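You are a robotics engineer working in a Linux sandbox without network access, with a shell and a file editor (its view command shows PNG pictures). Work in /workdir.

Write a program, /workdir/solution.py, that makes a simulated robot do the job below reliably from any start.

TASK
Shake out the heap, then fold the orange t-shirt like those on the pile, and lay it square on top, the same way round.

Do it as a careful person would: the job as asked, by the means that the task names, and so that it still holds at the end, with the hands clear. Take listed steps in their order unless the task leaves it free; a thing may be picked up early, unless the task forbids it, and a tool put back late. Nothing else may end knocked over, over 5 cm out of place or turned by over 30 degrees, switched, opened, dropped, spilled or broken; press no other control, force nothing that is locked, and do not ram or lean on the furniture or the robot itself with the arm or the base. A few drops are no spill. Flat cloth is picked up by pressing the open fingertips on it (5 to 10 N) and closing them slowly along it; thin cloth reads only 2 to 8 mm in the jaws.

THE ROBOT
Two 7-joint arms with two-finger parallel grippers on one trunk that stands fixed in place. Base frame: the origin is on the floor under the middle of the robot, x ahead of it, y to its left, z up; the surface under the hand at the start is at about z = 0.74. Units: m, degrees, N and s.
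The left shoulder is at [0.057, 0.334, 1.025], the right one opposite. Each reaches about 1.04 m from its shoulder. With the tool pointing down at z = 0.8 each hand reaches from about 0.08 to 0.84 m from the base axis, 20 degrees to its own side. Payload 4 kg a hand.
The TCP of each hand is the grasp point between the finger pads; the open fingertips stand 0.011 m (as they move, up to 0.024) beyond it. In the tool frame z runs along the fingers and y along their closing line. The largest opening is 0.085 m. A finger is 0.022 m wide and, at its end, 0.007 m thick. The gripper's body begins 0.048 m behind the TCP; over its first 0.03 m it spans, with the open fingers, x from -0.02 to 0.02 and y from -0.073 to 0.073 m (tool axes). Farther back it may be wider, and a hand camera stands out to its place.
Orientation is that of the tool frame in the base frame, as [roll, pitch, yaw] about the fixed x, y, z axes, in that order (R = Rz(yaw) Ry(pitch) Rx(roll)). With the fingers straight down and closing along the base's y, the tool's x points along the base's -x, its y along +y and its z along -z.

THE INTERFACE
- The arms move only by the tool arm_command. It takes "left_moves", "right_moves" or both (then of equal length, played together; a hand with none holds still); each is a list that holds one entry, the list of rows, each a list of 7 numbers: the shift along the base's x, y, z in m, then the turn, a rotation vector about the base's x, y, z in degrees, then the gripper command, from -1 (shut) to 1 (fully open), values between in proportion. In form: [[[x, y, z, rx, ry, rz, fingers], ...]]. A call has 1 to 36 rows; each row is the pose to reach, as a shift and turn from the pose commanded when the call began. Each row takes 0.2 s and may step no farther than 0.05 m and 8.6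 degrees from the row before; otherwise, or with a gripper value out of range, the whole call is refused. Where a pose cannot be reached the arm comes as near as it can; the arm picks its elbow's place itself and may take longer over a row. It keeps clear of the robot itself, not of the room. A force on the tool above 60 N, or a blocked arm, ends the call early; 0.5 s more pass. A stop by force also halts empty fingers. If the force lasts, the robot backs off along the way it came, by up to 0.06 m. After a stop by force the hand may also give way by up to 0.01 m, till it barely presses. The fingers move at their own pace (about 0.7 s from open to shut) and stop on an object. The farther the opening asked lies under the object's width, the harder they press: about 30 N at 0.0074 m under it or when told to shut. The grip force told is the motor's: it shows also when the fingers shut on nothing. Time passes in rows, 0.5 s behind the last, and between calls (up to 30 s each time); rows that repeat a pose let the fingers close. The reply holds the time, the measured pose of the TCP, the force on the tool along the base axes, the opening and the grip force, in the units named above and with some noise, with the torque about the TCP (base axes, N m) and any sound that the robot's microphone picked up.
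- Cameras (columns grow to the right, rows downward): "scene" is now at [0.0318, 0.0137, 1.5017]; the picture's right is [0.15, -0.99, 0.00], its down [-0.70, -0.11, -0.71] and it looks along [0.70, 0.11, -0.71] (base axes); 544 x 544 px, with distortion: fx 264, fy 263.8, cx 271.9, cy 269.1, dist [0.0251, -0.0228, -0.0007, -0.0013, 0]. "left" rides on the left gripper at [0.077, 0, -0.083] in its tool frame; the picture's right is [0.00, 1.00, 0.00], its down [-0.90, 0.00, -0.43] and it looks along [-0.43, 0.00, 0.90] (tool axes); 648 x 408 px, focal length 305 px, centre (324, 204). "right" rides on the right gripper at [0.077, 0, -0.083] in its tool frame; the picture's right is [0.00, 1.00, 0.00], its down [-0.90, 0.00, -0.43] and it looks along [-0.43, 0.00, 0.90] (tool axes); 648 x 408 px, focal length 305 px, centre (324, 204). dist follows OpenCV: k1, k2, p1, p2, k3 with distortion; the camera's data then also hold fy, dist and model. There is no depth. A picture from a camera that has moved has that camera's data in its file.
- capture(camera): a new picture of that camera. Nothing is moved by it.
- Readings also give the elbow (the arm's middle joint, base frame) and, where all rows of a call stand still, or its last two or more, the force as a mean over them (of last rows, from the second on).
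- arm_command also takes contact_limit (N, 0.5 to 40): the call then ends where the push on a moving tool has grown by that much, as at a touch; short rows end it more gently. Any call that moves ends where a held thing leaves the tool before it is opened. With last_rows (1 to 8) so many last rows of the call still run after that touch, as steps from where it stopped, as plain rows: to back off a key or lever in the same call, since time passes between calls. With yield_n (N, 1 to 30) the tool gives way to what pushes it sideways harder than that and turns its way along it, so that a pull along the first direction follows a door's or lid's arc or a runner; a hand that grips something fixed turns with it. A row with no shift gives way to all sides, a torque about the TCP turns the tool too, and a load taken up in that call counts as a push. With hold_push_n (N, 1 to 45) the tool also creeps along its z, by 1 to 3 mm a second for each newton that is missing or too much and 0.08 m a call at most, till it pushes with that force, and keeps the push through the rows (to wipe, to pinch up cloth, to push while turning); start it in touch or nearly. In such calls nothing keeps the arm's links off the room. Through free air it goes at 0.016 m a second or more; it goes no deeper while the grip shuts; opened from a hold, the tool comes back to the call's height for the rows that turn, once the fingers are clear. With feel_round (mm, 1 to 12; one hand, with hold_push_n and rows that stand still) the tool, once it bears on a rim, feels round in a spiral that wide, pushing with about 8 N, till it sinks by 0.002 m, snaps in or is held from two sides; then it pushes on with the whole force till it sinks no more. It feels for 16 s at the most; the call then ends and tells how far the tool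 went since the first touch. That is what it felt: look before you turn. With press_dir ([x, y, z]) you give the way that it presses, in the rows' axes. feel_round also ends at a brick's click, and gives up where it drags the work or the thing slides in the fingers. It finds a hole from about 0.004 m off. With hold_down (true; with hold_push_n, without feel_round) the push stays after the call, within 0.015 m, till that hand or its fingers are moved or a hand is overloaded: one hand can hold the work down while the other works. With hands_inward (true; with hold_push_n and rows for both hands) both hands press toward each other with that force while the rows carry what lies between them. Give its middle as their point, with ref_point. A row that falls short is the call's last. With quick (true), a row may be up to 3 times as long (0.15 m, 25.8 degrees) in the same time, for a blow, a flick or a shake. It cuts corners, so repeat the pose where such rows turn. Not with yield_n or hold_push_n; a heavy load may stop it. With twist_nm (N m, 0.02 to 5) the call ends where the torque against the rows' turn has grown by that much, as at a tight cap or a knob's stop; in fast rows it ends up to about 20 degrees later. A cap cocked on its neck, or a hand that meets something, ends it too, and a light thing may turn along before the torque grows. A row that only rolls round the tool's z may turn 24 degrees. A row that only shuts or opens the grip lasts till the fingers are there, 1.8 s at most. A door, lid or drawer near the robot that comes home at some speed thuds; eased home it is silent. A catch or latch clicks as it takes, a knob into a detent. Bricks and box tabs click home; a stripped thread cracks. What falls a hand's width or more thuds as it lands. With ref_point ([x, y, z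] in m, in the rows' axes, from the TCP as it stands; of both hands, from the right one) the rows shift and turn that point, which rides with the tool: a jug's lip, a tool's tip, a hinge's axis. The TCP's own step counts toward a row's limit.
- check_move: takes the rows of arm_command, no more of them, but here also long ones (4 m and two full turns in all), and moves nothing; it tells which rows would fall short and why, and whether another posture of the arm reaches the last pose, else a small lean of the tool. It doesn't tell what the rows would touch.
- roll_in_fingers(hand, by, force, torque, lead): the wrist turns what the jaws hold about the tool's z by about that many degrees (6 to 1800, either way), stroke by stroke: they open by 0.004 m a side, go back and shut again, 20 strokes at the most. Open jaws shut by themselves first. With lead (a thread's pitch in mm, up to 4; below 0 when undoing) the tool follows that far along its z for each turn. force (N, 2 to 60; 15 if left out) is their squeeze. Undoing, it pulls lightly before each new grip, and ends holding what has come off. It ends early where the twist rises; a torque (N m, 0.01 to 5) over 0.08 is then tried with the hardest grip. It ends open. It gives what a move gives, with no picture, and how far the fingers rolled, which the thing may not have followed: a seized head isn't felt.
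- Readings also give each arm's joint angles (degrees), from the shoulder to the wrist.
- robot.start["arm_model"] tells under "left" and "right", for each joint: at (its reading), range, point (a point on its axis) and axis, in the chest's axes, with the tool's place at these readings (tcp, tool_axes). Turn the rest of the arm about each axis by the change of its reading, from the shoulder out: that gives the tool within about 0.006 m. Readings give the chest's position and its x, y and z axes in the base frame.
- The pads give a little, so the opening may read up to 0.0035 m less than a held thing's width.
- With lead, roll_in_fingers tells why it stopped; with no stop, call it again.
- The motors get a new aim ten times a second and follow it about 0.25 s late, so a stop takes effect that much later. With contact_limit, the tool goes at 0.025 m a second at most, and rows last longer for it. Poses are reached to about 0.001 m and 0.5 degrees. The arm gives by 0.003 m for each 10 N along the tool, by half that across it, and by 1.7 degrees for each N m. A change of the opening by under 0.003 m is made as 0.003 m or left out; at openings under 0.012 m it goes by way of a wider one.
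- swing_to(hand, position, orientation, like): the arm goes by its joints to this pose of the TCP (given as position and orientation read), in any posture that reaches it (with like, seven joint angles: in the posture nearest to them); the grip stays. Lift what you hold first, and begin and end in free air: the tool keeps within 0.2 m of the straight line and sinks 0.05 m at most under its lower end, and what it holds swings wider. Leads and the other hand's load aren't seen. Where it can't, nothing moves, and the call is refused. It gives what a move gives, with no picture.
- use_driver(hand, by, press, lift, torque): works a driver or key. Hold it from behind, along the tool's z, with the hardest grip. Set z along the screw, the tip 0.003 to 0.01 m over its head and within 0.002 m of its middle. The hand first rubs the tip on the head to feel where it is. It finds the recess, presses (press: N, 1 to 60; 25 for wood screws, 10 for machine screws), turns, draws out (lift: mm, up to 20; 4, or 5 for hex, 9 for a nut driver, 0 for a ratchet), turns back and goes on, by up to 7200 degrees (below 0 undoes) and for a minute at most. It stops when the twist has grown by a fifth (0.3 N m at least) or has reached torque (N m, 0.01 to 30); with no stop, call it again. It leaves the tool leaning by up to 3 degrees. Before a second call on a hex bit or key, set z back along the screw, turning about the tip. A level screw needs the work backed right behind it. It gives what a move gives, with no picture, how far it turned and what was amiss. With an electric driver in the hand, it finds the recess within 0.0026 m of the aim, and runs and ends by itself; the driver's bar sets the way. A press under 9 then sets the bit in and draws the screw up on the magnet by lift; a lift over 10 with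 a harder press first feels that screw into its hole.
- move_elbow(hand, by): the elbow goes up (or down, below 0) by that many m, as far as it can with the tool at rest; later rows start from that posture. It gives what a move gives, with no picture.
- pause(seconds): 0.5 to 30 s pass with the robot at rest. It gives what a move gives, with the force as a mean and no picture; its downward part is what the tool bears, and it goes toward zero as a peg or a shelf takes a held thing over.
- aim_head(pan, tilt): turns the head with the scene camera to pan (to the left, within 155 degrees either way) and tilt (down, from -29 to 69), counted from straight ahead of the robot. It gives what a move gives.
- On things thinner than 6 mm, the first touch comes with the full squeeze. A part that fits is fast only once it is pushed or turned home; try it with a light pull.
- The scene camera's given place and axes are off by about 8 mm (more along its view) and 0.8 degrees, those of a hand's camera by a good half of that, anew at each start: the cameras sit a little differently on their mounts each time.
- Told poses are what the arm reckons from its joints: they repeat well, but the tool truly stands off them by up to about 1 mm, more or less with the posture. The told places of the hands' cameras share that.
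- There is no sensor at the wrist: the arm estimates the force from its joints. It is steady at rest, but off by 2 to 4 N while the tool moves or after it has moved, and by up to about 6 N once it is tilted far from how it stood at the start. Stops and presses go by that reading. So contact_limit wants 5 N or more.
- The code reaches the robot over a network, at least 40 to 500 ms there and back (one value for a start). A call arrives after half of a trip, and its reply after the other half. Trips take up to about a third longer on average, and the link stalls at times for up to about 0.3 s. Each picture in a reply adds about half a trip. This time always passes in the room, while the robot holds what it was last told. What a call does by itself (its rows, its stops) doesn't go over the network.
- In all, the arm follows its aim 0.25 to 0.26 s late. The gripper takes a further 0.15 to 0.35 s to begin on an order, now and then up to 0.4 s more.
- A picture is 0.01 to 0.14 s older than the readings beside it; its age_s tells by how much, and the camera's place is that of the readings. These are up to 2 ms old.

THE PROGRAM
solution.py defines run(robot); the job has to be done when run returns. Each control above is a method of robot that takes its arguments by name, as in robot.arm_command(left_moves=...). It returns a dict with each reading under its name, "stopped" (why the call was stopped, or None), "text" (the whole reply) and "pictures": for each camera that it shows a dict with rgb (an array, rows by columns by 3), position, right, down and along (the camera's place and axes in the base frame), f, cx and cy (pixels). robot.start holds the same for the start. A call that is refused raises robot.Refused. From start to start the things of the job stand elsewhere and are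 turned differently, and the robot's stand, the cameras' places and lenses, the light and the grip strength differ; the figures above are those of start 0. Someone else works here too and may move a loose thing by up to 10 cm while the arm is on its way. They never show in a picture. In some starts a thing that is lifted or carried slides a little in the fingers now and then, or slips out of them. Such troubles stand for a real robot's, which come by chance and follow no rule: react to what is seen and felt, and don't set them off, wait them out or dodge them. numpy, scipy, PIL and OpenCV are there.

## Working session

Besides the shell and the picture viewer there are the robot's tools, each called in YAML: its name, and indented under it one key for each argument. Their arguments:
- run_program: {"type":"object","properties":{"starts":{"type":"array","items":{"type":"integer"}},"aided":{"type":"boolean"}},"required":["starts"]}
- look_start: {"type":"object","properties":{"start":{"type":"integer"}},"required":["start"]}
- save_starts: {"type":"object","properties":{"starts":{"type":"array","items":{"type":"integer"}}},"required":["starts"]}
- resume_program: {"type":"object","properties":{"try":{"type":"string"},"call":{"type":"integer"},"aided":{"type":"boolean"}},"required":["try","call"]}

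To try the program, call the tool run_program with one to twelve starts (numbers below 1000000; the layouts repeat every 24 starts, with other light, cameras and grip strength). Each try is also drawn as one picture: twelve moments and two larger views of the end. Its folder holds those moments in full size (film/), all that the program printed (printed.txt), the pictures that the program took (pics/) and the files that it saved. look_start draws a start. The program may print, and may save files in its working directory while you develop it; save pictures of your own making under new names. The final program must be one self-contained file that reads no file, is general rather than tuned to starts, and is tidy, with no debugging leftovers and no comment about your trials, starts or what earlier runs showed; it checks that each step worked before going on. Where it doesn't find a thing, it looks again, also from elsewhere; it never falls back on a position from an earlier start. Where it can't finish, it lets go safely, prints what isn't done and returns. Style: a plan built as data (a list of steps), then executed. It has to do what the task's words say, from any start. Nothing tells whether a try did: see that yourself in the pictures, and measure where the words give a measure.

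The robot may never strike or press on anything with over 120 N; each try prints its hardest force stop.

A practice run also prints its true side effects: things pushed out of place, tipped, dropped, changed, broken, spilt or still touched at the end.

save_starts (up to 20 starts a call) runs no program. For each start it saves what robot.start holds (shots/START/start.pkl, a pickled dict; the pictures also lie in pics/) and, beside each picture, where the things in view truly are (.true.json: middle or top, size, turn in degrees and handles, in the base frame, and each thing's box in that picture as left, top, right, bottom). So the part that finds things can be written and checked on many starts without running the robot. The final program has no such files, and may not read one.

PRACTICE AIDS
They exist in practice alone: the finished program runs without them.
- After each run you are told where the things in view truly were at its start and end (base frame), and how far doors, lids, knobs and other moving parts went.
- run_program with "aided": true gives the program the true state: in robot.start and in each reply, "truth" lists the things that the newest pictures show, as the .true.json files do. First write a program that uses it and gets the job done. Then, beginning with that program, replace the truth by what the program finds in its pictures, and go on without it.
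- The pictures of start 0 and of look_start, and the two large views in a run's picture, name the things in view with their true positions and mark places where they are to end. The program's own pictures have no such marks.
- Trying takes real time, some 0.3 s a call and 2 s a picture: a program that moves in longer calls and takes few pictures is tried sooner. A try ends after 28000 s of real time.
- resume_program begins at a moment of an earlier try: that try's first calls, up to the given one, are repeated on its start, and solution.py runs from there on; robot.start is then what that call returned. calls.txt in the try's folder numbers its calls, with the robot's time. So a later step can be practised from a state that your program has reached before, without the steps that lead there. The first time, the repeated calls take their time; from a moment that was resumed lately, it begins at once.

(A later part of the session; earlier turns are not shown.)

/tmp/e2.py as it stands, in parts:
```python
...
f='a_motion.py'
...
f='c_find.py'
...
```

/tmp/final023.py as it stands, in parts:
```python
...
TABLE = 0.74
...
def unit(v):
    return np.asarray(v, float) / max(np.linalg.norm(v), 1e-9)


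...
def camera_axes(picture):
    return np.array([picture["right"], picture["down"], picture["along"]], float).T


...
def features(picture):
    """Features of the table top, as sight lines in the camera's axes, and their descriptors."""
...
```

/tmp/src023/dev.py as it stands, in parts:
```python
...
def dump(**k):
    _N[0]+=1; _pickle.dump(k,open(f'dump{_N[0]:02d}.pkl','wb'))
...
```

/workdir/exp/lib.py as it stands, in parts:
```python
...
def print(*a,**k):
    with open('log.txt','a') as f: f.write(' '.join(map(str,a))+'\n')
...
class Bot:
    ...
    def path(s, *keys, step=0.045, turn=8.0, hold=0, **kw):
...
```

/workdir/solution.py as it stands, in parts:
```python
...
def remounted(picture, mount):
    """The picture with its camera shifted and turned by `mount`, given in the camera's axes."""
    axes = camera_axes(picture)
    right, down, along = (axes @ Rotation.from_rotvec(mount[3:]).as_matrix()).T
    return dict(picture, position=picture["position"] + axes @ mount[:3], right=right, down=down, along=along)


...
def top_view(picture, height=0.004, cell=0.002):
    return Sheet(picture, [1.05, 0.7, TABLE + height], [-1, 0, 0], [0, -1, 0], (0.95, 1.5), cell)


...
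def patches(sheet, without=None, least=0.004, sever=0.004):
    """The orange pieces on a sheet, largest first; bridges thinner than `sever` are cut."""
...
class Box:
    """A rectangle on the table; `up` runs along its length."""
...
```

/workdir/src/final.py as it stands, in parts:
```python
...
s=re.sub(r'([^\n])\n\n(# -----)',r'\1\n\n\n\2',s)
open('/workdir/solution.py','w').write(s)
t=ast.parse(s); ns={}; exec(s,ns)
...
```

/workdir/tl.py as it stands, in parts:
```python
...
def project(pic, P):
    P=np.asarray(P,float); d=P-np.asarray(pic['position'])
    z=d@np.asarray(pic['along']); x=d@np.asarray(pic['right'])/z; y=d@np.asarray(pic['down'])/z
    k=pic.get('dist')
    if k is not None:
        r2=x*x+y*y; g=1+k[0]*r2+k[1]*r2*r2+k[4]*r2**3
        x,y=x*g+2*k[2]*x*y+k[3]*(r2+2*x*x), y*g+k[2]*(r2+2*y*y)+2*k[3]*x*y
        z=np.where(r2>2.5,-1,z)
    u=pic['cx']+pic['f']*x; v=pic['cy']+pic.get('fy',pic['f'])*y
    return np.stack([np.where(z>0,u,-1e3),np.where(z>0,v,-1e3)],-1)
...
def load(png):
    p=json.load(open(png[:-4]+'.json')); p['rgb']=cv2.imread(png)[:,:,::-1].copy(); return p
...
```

View /workdir/view/a.png

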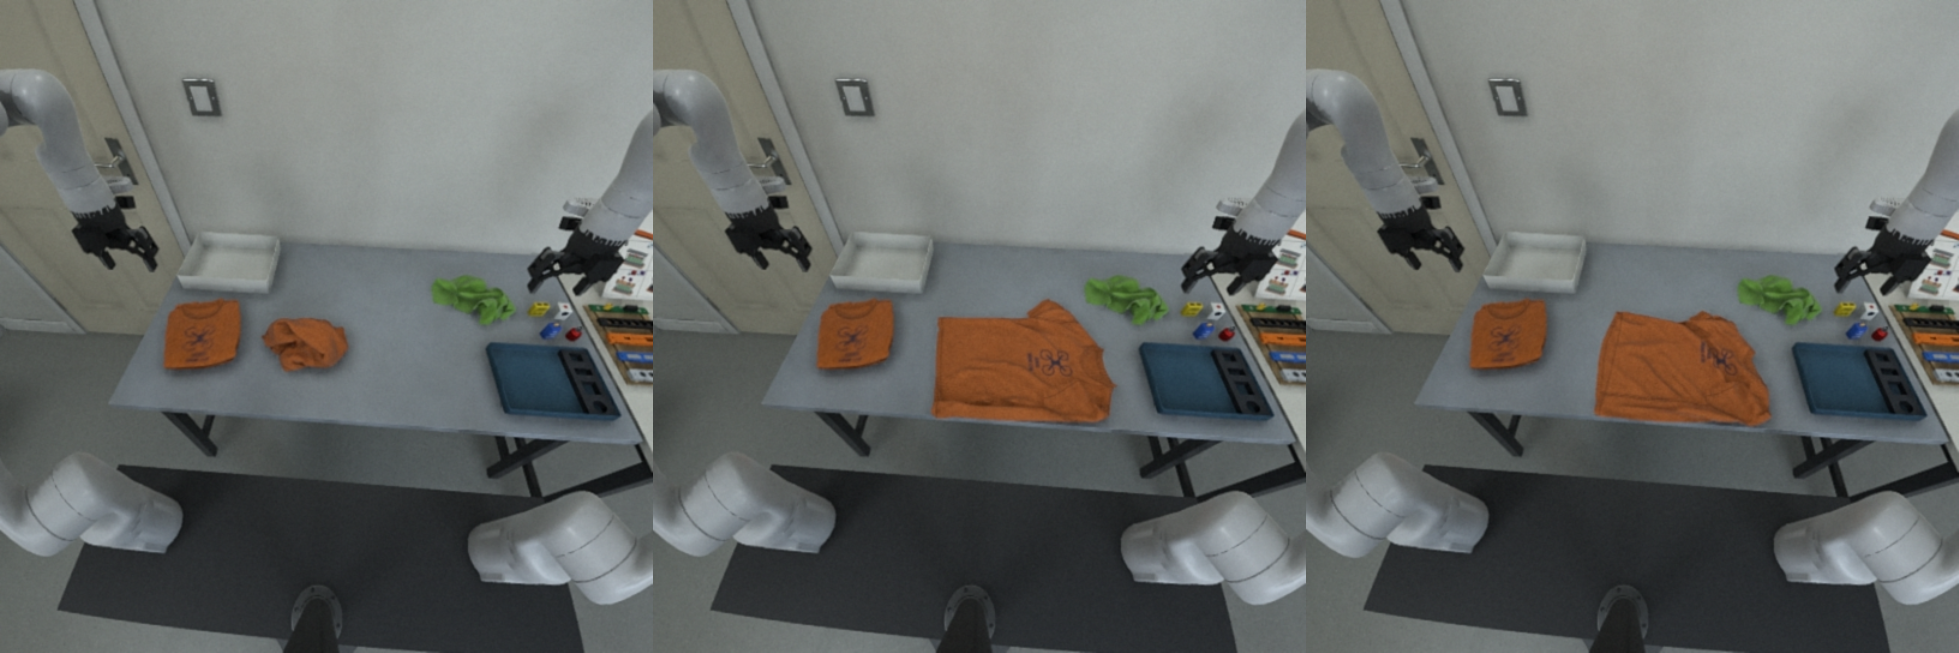

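```bash
cd /workdir; cat > /tmp/c2.py <<'EOF'
import sys,pickle,glob,os; sys.path.insert(0,'/workdir')
from tl import load
exec(open('/workdir/solution.py').read())
from scipy.spatial import cKDTree
np.set_printoptions(precision=3,suppress=True,linewidth=200)
def L(f):
    p=dict(load(f),camera=f[:-4].split('_')[-1])
    for k in('position','right','down','along'): p[k]=np.array(p[k])
    return p
def offs(J,M,mounts):
    b=J['pile']; pile=Box(b['centre'],b['up'],b['width'],b['length']); out=[]
    for a,h in zip(M,M[1:]):
        if a['kind']=='again' and h['kind']=='hand' and a is not M[0] and h is not M[-1]:
            pa,ph=L(a['file']),L(h['file']); s=patches(top_view(remounted(pa,mounts['scene']),0.004),without=pile)[0]
            ph=remounted(ph,mounts[ph['camera']]); t=patches(top_view(ph,0.004),without=pile,least=0.002)
            t=min(t,key=lambda t:np.linalg.norm(t.centre-s.centre))
            inner=cv2.erode(np.uint8(t.sheet.seen),np.ones((9,9)))>0; ij=np.int32(np.round((t.sheet.origin[:2]-t.outline)/0.002))
            o=t.outline[inner[ij[:,0],ij[:,1]]]; T=cKDTree(s.outline)
            r=least_squares(lambda v:T.query(o+v)[0],[0.001,0.001],loss='soft_l1',f_scale=0.003,diff_step=None,x_scale=0.01)
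            out.append((ph['camera'][0],r.x,np.mean(T.query(o)[0])))
    return out
if __name__=='__main__':
  for pk in sys.argv[1:]:
    for name,(J,M) in pickle.load(open(pk,'rb')).items():
        print(name,f"shift {np.linalg.norm(J['mounts']['scene'][:3]):.3f} hands {np.linalg.norm(J['mounts']['left'][:3]):.3f} {np.linalg.norm(J['mounts']['right'][:3]):.3f}",' '.join(f'{c}{v}{m:.3f}' for c,v,m in offs(J,M,J['mounts'])[:4]))
EOF
python /tmp/c2.py /tmp/R23.pkl > /tmp/a1 & python /tmp/c2.py /tmp/R22.pkl /tmp/R21.pkl >/tmp/a2; wait; cat /tmp/a1 /tmp/a2; head -32 runs/023_start104/calls.txt | awk '{printf "%s:%s:%s ", $1,$2,$4}'; ls runs/023_start104/pics | head -30; cat runs/023_start104/pics/00[12]_scene.json
```

```text
023_start103 shift 0.015 hands 0.005 0.006 r[-0.006  0.003]0.004
023_start104 shift 0.083 hands 0.011 0.004 r[-0.011  0.01 ]0.012 l[-0.03   0.011]0.028 r[-0.024  0.018]0.024 l[-0.032  0.019]0.025
023_start108 shift 0.011 hands 0.015 0.009 r[0.007 0.004]0.008 l[ 0.008 -0.006]0.006
023_start109 shift 0.041 hands 0.008 0.015 r[-0.004  0.003]0.002
023_start110 shift 0.006 hands 0.004 0.005 r[0.002 0.   ]0.002 r[0.012 0.006]0.009 r[ 0.009 -0.002]0.006
023_start111 shift 0.006 hands 0.008 0.002 r[-0.     0.002]0.002
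023_start113 shift 0.015 hands 0.008 0.015 r[-0.002  0.001]0.002 l[-0.002  0.   ]0.002
023_start114 shift 0.084 hands 0.009 0.006 r[0.007 0.004]0.007 l[ 0.009 -0.006]0.007 r[ 0.022 -0.019]0.019
023_start116 shift 0.012 hands 0.006 0.009 
023_start118 shift 0.020 hands 0.005 0.013 r[-0.016  0.011]0.010
023_start119 shift 0.035 hands 0.017 0.005 r[-0.007  0.006]0.005
023_start99 shift 0.026 hands 0.008 0.010 r[0.004 0.   ]0.003
022_start51 shift 0.030 hands 0.006 0.004 
022_start55 shift 0.019 hands 0.003 0.004 r[ 0.001 -0.   ]0.006
022_start63 shift 0.019 hands 0.011 0.012 r[-0.002 -0.001]0.002
022_start71 shift 0.052 hands 0.008 0.006 r[ 0.007 -0.004]0.005
022_start74 shift 0.006 hands 0.009 0.006 
022_start78 shift 0.022 hands 0.005 0.014 r[-0.006  0.002]0.007
022_start81 shift 0.015 hands 0.012 0.008 
022_start83 shift 0.010 hands 0.010 0.007 
022_start85 shift 0.019 hands 0.013 0.001 l[-0.     0.005]0.003 l[-0.003  0.003]0.003
022_start89 shift 0.014 hands 0.003 0.001 
022_start90 shift 0.011 hands 0.017 0.003 
022_start93 shift 0.010 hands 0.020 0.011 
021_start48 shift 0.018 hands 0.012 0.002 
021_start49 shift 0.026 hands 0.002 0.010 l[-0.01  -0.002]0.007
021_start51 shift 0.017 hands 0.006 0.004 r[-0.003  0.   ]0.002 l[-0.002 -0.002]0.002 r[ 0.    -0.003]0.004
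021_start52 shift 0.008 hands 0.005 0.009 
021_start53 shift 0.038 hands 0.006 0.006 r[-0.002  0.001]0.002
021_start55 shift 0.015 hands 0.003 0.004 r[ 0.007 -0.01 ]0.065 r[ 0.001 -0.002]0.037 l[-0.004  0.002]0.003 r[ 0.003 -0.008]0.061
021_start58 shift 0.008 hands 0.007 0.006 
021_start60 shift 0.007 hands 0.010 0.006 r[-0.01   0.002]0.007
021_start63 shift 0.016 hands 0.010 0.012 r[ 0.008 -0.001]0.007 l[0.008 0.   ]0.007 l[0.004 0.004]0.004
021_start64 shift 0.023 hands 0.004 0.005 
021_start67 shift 0.007 hands 0.003 0.005 r[0.003 0.   ]0.002 r[ 0.002 -0.002]0.017
021_start71 shift 0.032 hands 0.008 0.005 r[-0.001  0.   ]0.001
1:9.1:swing_to 2:17.9:swing_to 3:19.4:aim_head 4:19.9:capture 5:21.7:aim_head 6:22.1:capture 7:25.3:arm_command 8:25.7:capture 9:28.9:arm_command 10:29.3:capture 11:31.5:arm_command 12:32.0:capture 13:35.7:arm_command 14:36.2:capture 15:39.6:arm_command 16:44.2:swing_to 17:48.4:arm_command 18:48.9:capture 19:51.8:arm_command 20:52.3:capture 21:54.5:arm_command 22:54.9:capture 23:58.1:arm_command 24:58.5:capture 25:62.1:arm_command 26:64.7:capture 27:65.4:capture 28:67.0:arm_command 29:69.5:arm_command 30:70.0:capture 31:74.6:arm_command 32:76.8:arm_command 000_left.json
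000_left.png
000_right.json
000_right.png
000_scene.json
000_scene.png
006_scene.json
006_scene.png
008_scene.json
008_scene.png
010_left.json
010_left.png
013_left.json
013_left.png
015_left.json
015_left.png
018_left.json
018_left.png
023_right.json
023_right.png
026_right.json
026_right.png
028_right.json
028_right.png
031_right.json
031_right.png
033_scene.json
033_scene.png
034_scene.json
034_scene.png
cat: 'runs/023_start104/pics/00[12]_scene.json': No such file or directory
```

```bash
cd /workdir; cat > /tmp/c3.py <<'EOF'
import sys; exec(open('/tmp/c2.py').read().split("if __name__")[0])
D={}
for pk in sys.argv[2:]:
  for name,(J,M) in pickle.load(open(pk,'rb')).items():
    fs=sorted((f for f in glob.glob(f'/workdir/runs/{name}/pics/*.png') if not os.path.basename(f).startswith('000')),key=lambda f:int(os.path.basename(f).split('_')[0]))
    k=next(i for i,f in enumerate(fs) if f.endswith('left.png'))-1; pictures=[L(f) for f in fs[k:k+9]]
    found=[features(p) for p in pictures]; pairs=[]
    for i,(rays_i,codes_i,places_i) in enumerate(found):
        for j,(rays_j,codes_j,places_j) in enumerate(found[:i]):
            if np.linalg.norm(pictures[i]["position"]-pictures[j]["position"])>0.06 and min(len(rays_i),len(rays_j))>=2:
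                near=(cdist(places_i,places_j)<0.06).astype(np.uint8)
                kept=[m[0] for m in cv2.BFMatcher().knnMatch(codes_i,codes_j,k=2,mask=near) if len(m)==2 and m[0].distance<min(0.65*m[1].distance,260)]
                pairs.append((i,j,rays_i[[m.queryIdx for m in kept]],rays_j[[m.trainIdx for m in kept]]))
    for p in pictures: p.pop('rgb')
    # check pairs: outlines as rays, to compare head and hand cameras
    b=J['pile']; pile=Box(b['centre'],b['up'],b['width'],b['length']); checks=[]
    for a,h in zip(M,M[1:]):
        if a['kind']=='again' and h['kind']=='hand' and a is not M[0] and h is not M[-1]:
            pa,ph=L(a['file']),L(h['file']); qa=remounted(pa,J['mounts']['scene']); qh=remounted(ph,J['mounts'][ph['camera']])
            s=patches(top_view(qa,0.004),without=pile)[0]; t=min(patches(top_view(qh,0.004),without=pile,least=0.002),key=lambda t:np.linalg.norm(t.centre-s.centre))
            inner=cv2.erode(np.uint8(t.sheet.seen),np.ones((9,9)))>0; ij=np.int32(np.round((t.sheet.origin[:2]-t.outline)/0.002)); o=t.outline[inner[ij[:,0],ij[:,1]]]
            ray=lambda q,P:(np.c_[P,np.full(len(P),TABLE+0.004)]-q['position'])@camera_axes(q)
            pa.pop('rgb'); ph.pop('rgb'); checks.append((pa,ray(qa,s.outline),ph,ray(qh,o)))
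    D[name]=(J,pictures,pairs,checks)
pickle.dump(D,open(sys.argv[1],'wb'))
EOF
python /tmp/c3.py /tmp/C1.pkl /tmp/R23.pkl & python /tmp/c3.py /tmp/C2.pkl /tmp/R22.pkl /tmp/R21.pkl; wait
cat > /tmp/c4.py <<'EOF'
exec(open('/tmp/c2.py').read().split("if __name__")[0])
D={**pickle.load(open('/tmp/C1.pkl','rb')),**pickle.load(open('/tmp/C2.pkl','rb'))}
def tri(pictures,pairs,mounts):
    c=[remounted(p,mounts[p['camera']]) for p in pictures]; out=[]
    for i,j,ri,rj in pairs:
        a,b=ri@camera_axes(c[i]).T,rj@camera_axes(c[j]).T; d=c[j]['position']-c[i]['position']; n=np.cross(a,b)
        t=np.sum(np.cross(d,b)*n,axis=1)/np.sum(n*n,axis=1); base=unit(d); na,nb=np.cross(base,a),np.cross(base,b)
        miss=np.sum(na*b,axis=1)/np.sqrt(np.sum(na*na+nb*nb,axis=1))*pictures[i]['f']
        out.append(np.c_[np.full(len(a),i),np.full(len(a),j),c[i]['position']+t[:,None]*a,miss])
    return np.vstack(out)
if __name__=='__main__':
  ims=[]
  for name,(J,pictures,pairs,checks) in D.items():
    T=tri(pictures,pairs,J['mounts']); S=T[T[:,1]==0]; g=np.abs(S[:,5])<1.2
    print(name,'scene matches',len(S),'good',g.sum(),'by picture',np.bincount(S[g,0].astype(int),minlength=9)[1:],'y range',np.percentile(S[g,3],[5,25,50,75,95]),'z',np.percentile(S[g,4],[10,50,90])-TABLE,f"shift {np.linalg.norm(J['mounts']['scene'][:3]):.3f}")
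EOF
python /tmp/c4.py
```

```text
023_start103 scene matches 150 good 109 by picture [21  7 17 11 11 14 28  0] y range [-0.031  0.17   0.215  0.231  0.295] z [0.01  0.035 0.038] shift 0.015
023_start104 scene matches 182 good 129 by picture [17 18 14 13 24 17 23  3] y range [0.234 0.359 0.383 0.405 0.492] z [0.025 0.032 0.036] shift 0.083
023_start108 scene matches 179 good 130 by picture [29  2 15 13 19 16 35  1] y range [0.138 0.289 0.324 0.345 0.446] z [0.015 0.036 0.04 ] shift 0.011
023_start109 scene matches 274 good 230 by picture [33 24 42 36 23 26 45  1] y range [-0.095  0.179  0.211  0.227  0.247] z [0.028 0.033 0.037] shift 0.041
023_start110 scene matches 171 good 135 by picture [21  6 23 16 24 16 29  0] y range [0.041 0.208 0.239 0.253 0.298] z [0.029 0.035 0.038] shift 0.006
023_start111 scene matches 122 good 95 by picture [25  3 10  4 24  4 11 14] y range [0.153 0.22  0.243 0.28  0.35 ] z [0.032 0.038 0.04 ] shift 0.006
023_start113 scene matches 301 good 248 by picture [37 21 47 35 27 30 48  3] y range [-0.074  0.211  0.235  0.258  0.275] z [0.028 0.034 0.037] shift 0.015
023_start114 scene matches 157 good 133 by picture [37  2 14 16 22 16 26  0] y range [0.041 0.255 0.288 0.303 0.313] z [0.032 0.036 0.039] shift 0.084
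023_start116 scene matches 202 good 179 by picture [36 10 18 22 40 15 36  2] y range [-0.018  0.241  0.261  0.28   0.301] z [0.031 0.034 0.037] shift 0.012
023_start118 scene matches 199 good 167 by picture [25 18 29 25 21 22 25  2] y range [0.232 0.261 0.283 0.297 0.351] z [0.028 0.034 0.037] shift 0.020
023_start119 scene matches 105 good 68 by picture [26  1  7  3 11  3 13  4] y range [-0.074  0.184  0.235  0.265  0.386] z [-0.003  0.036  0.046] shift 0.035
023_start99 scene matches 148 good 121 by picture [40  4  7  6 39  8 13  4] y range [0.167 0.246 0.323 0.358 0.418] z [-0.02   0.035  0.039] shift 0.026
022_start51 scene matches 106 good 87 by picture [34  2  6  5 17  6 14  3] y range [0.167 0.292 0.326 0.361 0.377] z [0.031 0.035 0.038] shift 0.030
022_start55 scene matches 194 good 163 by picture [28  6 22 22 35 22 27  1] y range [0.082 0.18  0.209 0.229 0.263] z [0.03  0.034 0.036] shift 0.019
022_start63 scene matches 115 good 98 by picture [35  2  4  5 26  7 15  4] y range [0.106 0.218 0.244 0.282 0.304] z [0.019 0.035 0.037] shift 0.019
022_start71 scene matches 113 good 75 by picture [35  0  3  4 11  3  8 11] y range [0.059 0.195 0.226 0.255 0.294] z [0.008 0.037 0.041] shift 0.052
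022_start74 scene matches 166 good 114 by picture [23  3 10 22 20  9 25  2] y range [0.073 0.212 0.243 0.27  0.297] z [0.027 0.035 0.039] shift 0.006
022_start78 scene matches 254 good 203 by picture [31 19 29 32 28 26 37  1] y range [0.155 0.311 0.328 0.357 0.371] z [0.03  0.034 0.037] shift 0.022
022_start81 scene matches 103 good 84 by picture [22  2  5  5 13 15 22  0] y range [0.185 0.333 0.363 0.379 0.392] z [0.023 0.035 0.037] shift 0.015
022_start83 scene matches 154 good 121 by picture [14 10 22 12 25 13 23  2] y range [0.104 0.315 0.346 0.373 0.409] z [0.003 0.035 0.041] shift 0.010
022_start85 scene matches 232 good 215 by picture [37 17 39 32 26 27 37  0] y range [-0.031  0.181  0.211  0.223  0.245] z [0.03  0.034 0.036] shift 0.019
022_start89 scene matches 331 good 313 by picture [49 26 58 43 39 30 65  3] y range [-0.084  0.183  0.219  0.248  0.267] z [0.02  0.034 0.038] shift 0.014
022_start90 scene matches 151 good 118 by picture [33  4 11 14 17 10 28  1] y range [0.041 0.247 0.277 0.304 0.346] z [0.021 0.032 0.035] shift 0.011
022_start93 scene matches 350 good 294 by picture [44 27 46 42 43 35 52  5] y range [0.148 0.307 0.337 0.363 0.391] z [0.033 0.036 0.04 ] shift 0.010
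021_start48 scene matches 198 good 144 by picture [23  7 19 21 32 10 31  1] y range [0.145 0.304 0.321 0.349 0.381] z [0.028 0.034 0.037] shift 0.018
021_start49 scene matches 106 good 58 by picture [20  0  2  4 13  0 17  2] y range [-0.025  0.163  0.183  0.22   0.243] z [0.007 0.034 0.044] shift 0.026
021_start51 scene matches 101 good 86 by picture [30  1  6  5 21  5 12  6] y range [0.07  0.217 0.318 0.352 0.375] z [-0.005  0.033  0.038] shift 0.017
021_start52 scene matches 126 good 95 by picture [23  4  8 10 11  8 30  1] y range [-0.07   0.23   0.277  0.294  0.322] z [0.03  0.035 0.04 ] shift 0.008
021_start53 scene matches 126 good 86 by picture [27  2  5  3 20  9 12  8] y range [0.169 0.321 0.345 0.379 0.425] z [0.009 0.035 0.046] shift 0.038
021_start55 scene matches 197 good 163 by picture [28  6 20 22 35 22 29  1] y range [0.084 0.181 0.21  0.229 0.264] z [0.03  0.034 0.036] shift 0.015
021_start58 scene matches 263 good 222 by picture [35 20 35 38 29 24 41  0] y range [0.18  0.259 0.284 0.31  0.332] z [0.031 0.034 0.037] shift 0.008
021_start60 scene matches 142 good 103 by picture [24  3  8 14 19 11 23  1] y range [0.215 0.286 0.309 0.334 0.388] z [0.026 0.034 0.036] shift 0.007
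021_start63 scene matches 120 good 101 by picture [42  4  6  9 22  4 10  4] y range [0.065 0.208 0.249 0.282 0.352] z [0.019 0.035 0.04 ] shift 0.016
021_start64 scene matches 193 good 153 by picture [26  4 17 25 25 19 36  1] y range [0.015 0.142 0.177 0.193 0.205] z [0.025 0.035 0.038] shift 0.023
021_start67 scene matches 249 good 210 by picture [33 16 35 35 23 26 42  0] y range [0.103 0.194 0.213 0.241 0.291] z [0.03  0.034 0.037] shift 0.007
021_start71 scene matches 108 good 79 by picture [38  1  5  3 10  4  8 10] y range [0.012 0.099 0.217 0.252 0.292] z [-0.035  0.035  0.038] shift 0.032
```

```bash
cd /workdir && cmp solution.py /tmp/final023.py && echo identical && wc -l solution.py && python -m py_compile solution.py && grep -nE "open\(|pickle|imwrite|imread|np\.save|np\.load|truth|\.json|start ?[0-9]|trial|debug|TODO" solution.py; grep -nE "^(import|from) " solution.py; grep -n "#" solution.py | head -80
```

```text
identical
1145 solution.py
7:from collections import namedtuple
8:from contextlib import suppress
10:import cv2
11:import numpy as np
12:from scipy.ndimage import maximum_filter1d
13:from scipy.optimize import least_squares
14:from scipy.spatial.distance import cdist
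15:from scipy.spatial.transform import Rotation
16:from scipy.stats import theilslopes
30:# The outline of a flat t-shirt (toward the collar, to the left) and the middle of its print.
38:# A way to hold the shirt up: how far the hands draw apart at most (in all, and from where they gripped), how much the
39:# fingers lean inward, the path that lays it down (distance beyond the laying place, height), where the collar points
40:# then, and how far the right hand has to lead for the shirt to hang square.
49:# When to give up: after so many setbacks, or so many seconds (sooner, if a stacked shirt would have to be folded anew).
66:# ---------------------------------------------------------------- geometry
168:# ------------------------------------------------------------------ motion
265:# ----------------------------------------------------------------- cameras
373:# ------------------------------------------------------------------ finding
654:# ----------------------------------------------------------------- handling
902:# -------------------------------------------------------------------- steps
930:    # Keep the lane close to the other cloth on the right: that leaves room to whatever stands behind the pile.
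1106:# Each step with the one to go back to after a setback; after a tangle, or the same setback twice, that is pick_up.
```

```bash
cd /workdir && sed -n '/^def fit_mounts/,/^def /p' solution.py; tail -n 110 solution.py
```

```text
def fit_mounts(pictures):
    """How the cameras truly sit on their mounts: the sight lines to matched features have to meet."""
    names = sorted({p["camera"] for p in pictures})
    found = [features(p) for p in pictures]
    pairs = []
    for i, (rays_i, codes_i, places_i) in enumerate(found):
        for j, (rays_j, codes_j, places_j) in enumerate(found[:i]):
            apart = np.linalg.norm(np.subtract(pictures[i]["position"], pictures[j]["position"]))
            if apart > 0.06 and min(len(rays_i), len(rays_j)) >= 2:
                near = (cdist(places_i, places_j) < 0.06).astype(np.uint8)
                matches = cv2.BFMatcher().knnMatch(codes_i, codes_j, k=2, mask=near)
                kept = [m[0] for m in matches if len(m) == 2 and m[0].distance < min(0.65 * m[1].distance, 260)]
                pairs.append((i, j, rays_i[[m.queryIdx for m in kept]], rays_j[[m.trainIdx for m in kept]]))

    def misses(values):
        cameras = [remounted(p, values.reshape(-1, 6)[names.index(p["camera"])]) for p in pictures]
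        out = [np.zeros(0)]
        for i, j, rays_i, rays_j in pairs:
            a, b = rays_i @ camera_axes(cameras[i]).T, rays_j @ camera_axes(cameras[j]).T
            base = unit(cameras[j]["position"] - cameras[i]["position"])
            na, nb = np.cross(base, a), np.cross(base, b)
            out.append(np.sum(na * b, axis=1) / np.sqrt(np.sum(na * na + nb * nb, axis=1)) * pictures[i]["f"])
        return np.concatenate(out)

    spread = np.concatenate([np.repeat([0.005, 0.008], 3) * (1 if n in HANDS else 1.7) for n in names])
    values = np.zeros(len(spread))
    for limit in (16.0, 3.0, 1.2):
        good = np.abs(misses(values)) < limit
        values = least_squares(lambda v: np.concatenate([misses(v)[good], 0.4 * v / spread]), values,
                               x_scale=spread, loss="soft_l1", f_scale=0.5).x
    return dict(zip(names, values.reshape(-1, 6))), int(good.sum())


# ------------------------------------------------------------------ finding

def orangeness(sheet):
    flaps = [(tips - origin) @ out - width - 0.008 for tips, width in zip(held, (HEM_WIDTH, FOLDED_WIDTH))]
    job.turn_over([tips - 2 * flap * out for tips, flap in zip(held, flaps)], flaps, out, 0.012)
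    job.set_down(-out)


def fold_in_half(job):
    """Draw the folded strip toward the pile by its hem, and turn the hem over onto the shoulders."""
    shirt = job.shirt(0.008)
    strip = fit_box(shirt, job.up)
    up = job.up = strip.up
    require(abs(strip.width - HEM_WIDTH) < 0.025 and strip.length > 0.42,
            "the sides are not folded as they should be", Tangle)
    sides = shirt.sides(strip.at(0.04 - strip.length / 2, 0), strip.left)
    inside = max(np.linalg.norm(sides[0] - sides[1]) / 2 - 0.016, 0.08)
    hem = [shirt.edge(sides.mean(axis=0) - inside * SIDE[h] * strip.left, -up) for h in HANDS]
    lengths = [(shirt.edge(place, up) - place) @ up for place in hem]
    job.take_line([(place + 0.006 * up, up) for place in hem], 0.036, 0.001, 15)
    pull = max(min(job.pile_edge + 0.07, 0.16) - max(job.arms.tips(h)[1] for h in HANDS), 0)
    job.go(job.shifted(HANDS, [*(-0.3 * pull * up), 0.1]), job.shifted(HANDS, [*(-pull * up), 0.18]), step=0.025)
    shirt = job.shirt(0.008)
    shoulders = [shirt.edge(place, up) @ up for place in hem]
    fold = np.mean(shoulders) - FOLDED_LENGTH + 0.013
    flaps = [length - 0.024 - (shoulder - fold) for length, shoulder in zip(lengths, shoulders)]
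    chest = shirt.sides(hem[0] + (fold + 0.17 - hem[0] @ up) * up, strip.left).mean(axis=0)
    aside = np.clip((chest - np.mean(hem, axis=0)) @ strip.left, -0.015, 0.015) * strip.left
    ends = [place + aside + (fold + flap - place @ up) * up for place, flap in zip(hem, flaps)]
    job.turn_over(ends, flaps, -up, 0.018, 15)
    job.set_down(up, 0.024)
    front = (shirt.outermost(up) - job.shirt(0.012).edge(chest, -up)) @ up
    require(front > FOLDED_LENGTH - 0.026, "the hem has been folded too far", Tangle)


def stack(job):
    """Lift the folded shirt by its fold and lay it on the pile, front up."""
    shirt = job.shirt(0.012, job.overview(0.0))
    packet = fit_box(shirt, job.up)
    require(abs(packet.width - FOLDED_WIDTH) < 0.03 and abs(packet.length - FOLDED_LENGTH) < 0.035,
            "the folded shirt is not the size of those on the pile", Tangle)
    fold = [shirt.edge(packet.at(0, -0.08 * SIDE[h]), -packet.up) for h in HANDS]
    job.take_line([(place + 0.013 * packet.up, packet.up) for place in fold], 0.046, 0.002, 15)
    hang = packet.length - 0.03
    job.carry(np.array([job.pile.centre[0], job.pile_edge - 0.1]), PILE_HEIGHT + hang + 0.06, heading(job.pile.up), 15)

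    def at(along, height):
        middle = job.pile.at(0.04 - FOLDED_LENGTH / 2 + along, 0)
        return job.line(middle, PILE_HEIGHT + height, heading(job.pile.up), 15)

    job.over_pile = True
    for _ in range(3):
        job.go(at(hang + 0.015, hang + 0.045), hold=3)
        if not job.note_pile(job.picture("scene"), 0.015):
            break
    job.go(at(hang + 0.01, hang + 0.025), at(0.5 * hang, 0.62 * hang), at(0.1 * hang, 0.05), at(0, 0.02), step=0.025)
    job.set_down(-job.pile.up, 0.025)


def inspect(job):
    """See that the shirt lies square on the pile, front up and with nothing sticking out."""
    pile, picture = job.pile, job.look("left", job.pile.at(0.04, 0), 0.42)
    job.park(["left"])
    sheet = top_view(picture, PILE_HEIGHT + 0.012)
    tops = [patch for patch in patches(sheet, least=0.02, sever=0.006) if pile.outside(patch.centre) < 0]
    require(tops and tops[0].shows_print(), "the shirt does not lie front up on the pile", Tangle)
    outline, box = tops[0].outline, fit_box(tops[0], pile.up)
    chest = np.median(tops[0].print_points(), axis=0)
    require(abs(box.width - FOLDED_WIDTH) < 0.024 and abs(box.length - FOLDED_LENGTH) < 0.024
            and box.outside(outline).max() < 0.017 and pile.outside(outline).max() < 0.03
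            and np.linalg.norm(chest - box.at(-0.02, 0)) < 0.026, "the shirt does not lie neatly on the pile", Tangle)


# Each step with the one to go back to after a setback; after a tangle, or the same setback twice, that is pick_up.
PLAN = [
    (survey, survey),
    (pick_up, pick_up),
    (shake_out, pick_up),
    (open_out, open_out),
    (fold_first_side, open_out),
    (fold_second_side, open_out),
    (fold_in_half, fold_in_half),
    (stack, stack),
    (inspect, inspect),
]


def title(step):
    return step.__name__.replace("_", " ")


def run(robot):
    job = Job(robot)
    steps = [step for step, _ in PLAN]
    index, trouble = 0, None
    for _ in range(MOST_SETBACKS):
        try:
            if trouble and not (isinstance(trouble, Tangle) and len(job.holding()) == 1):
                job.release()
            while index < len(steps):
                steps[index](job)
                index += 1
            print("Done: the shirt lies folded on the pile.")
            return
        except (Setback, ValueError, robot.Refused) as error:
            print(f"Setback at '{title(steps[index])}': {error}.")
            afresh, trouble = isinstance(error, Tangle) or str(error) == str(trouble), error
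            if job.elapsed() > (LAST_FRESH_START if steps[index] is inspect else LAST_TRY):
                break
            index = min(index, steps.index(pick_up if afresh else PLAN[index][1]))
    with suppress(Setback, robot.Refused):
        job.release()
    print(f"Not done: {', '.join(title(step) for step in steps[index:])} ({trouble}).")
```

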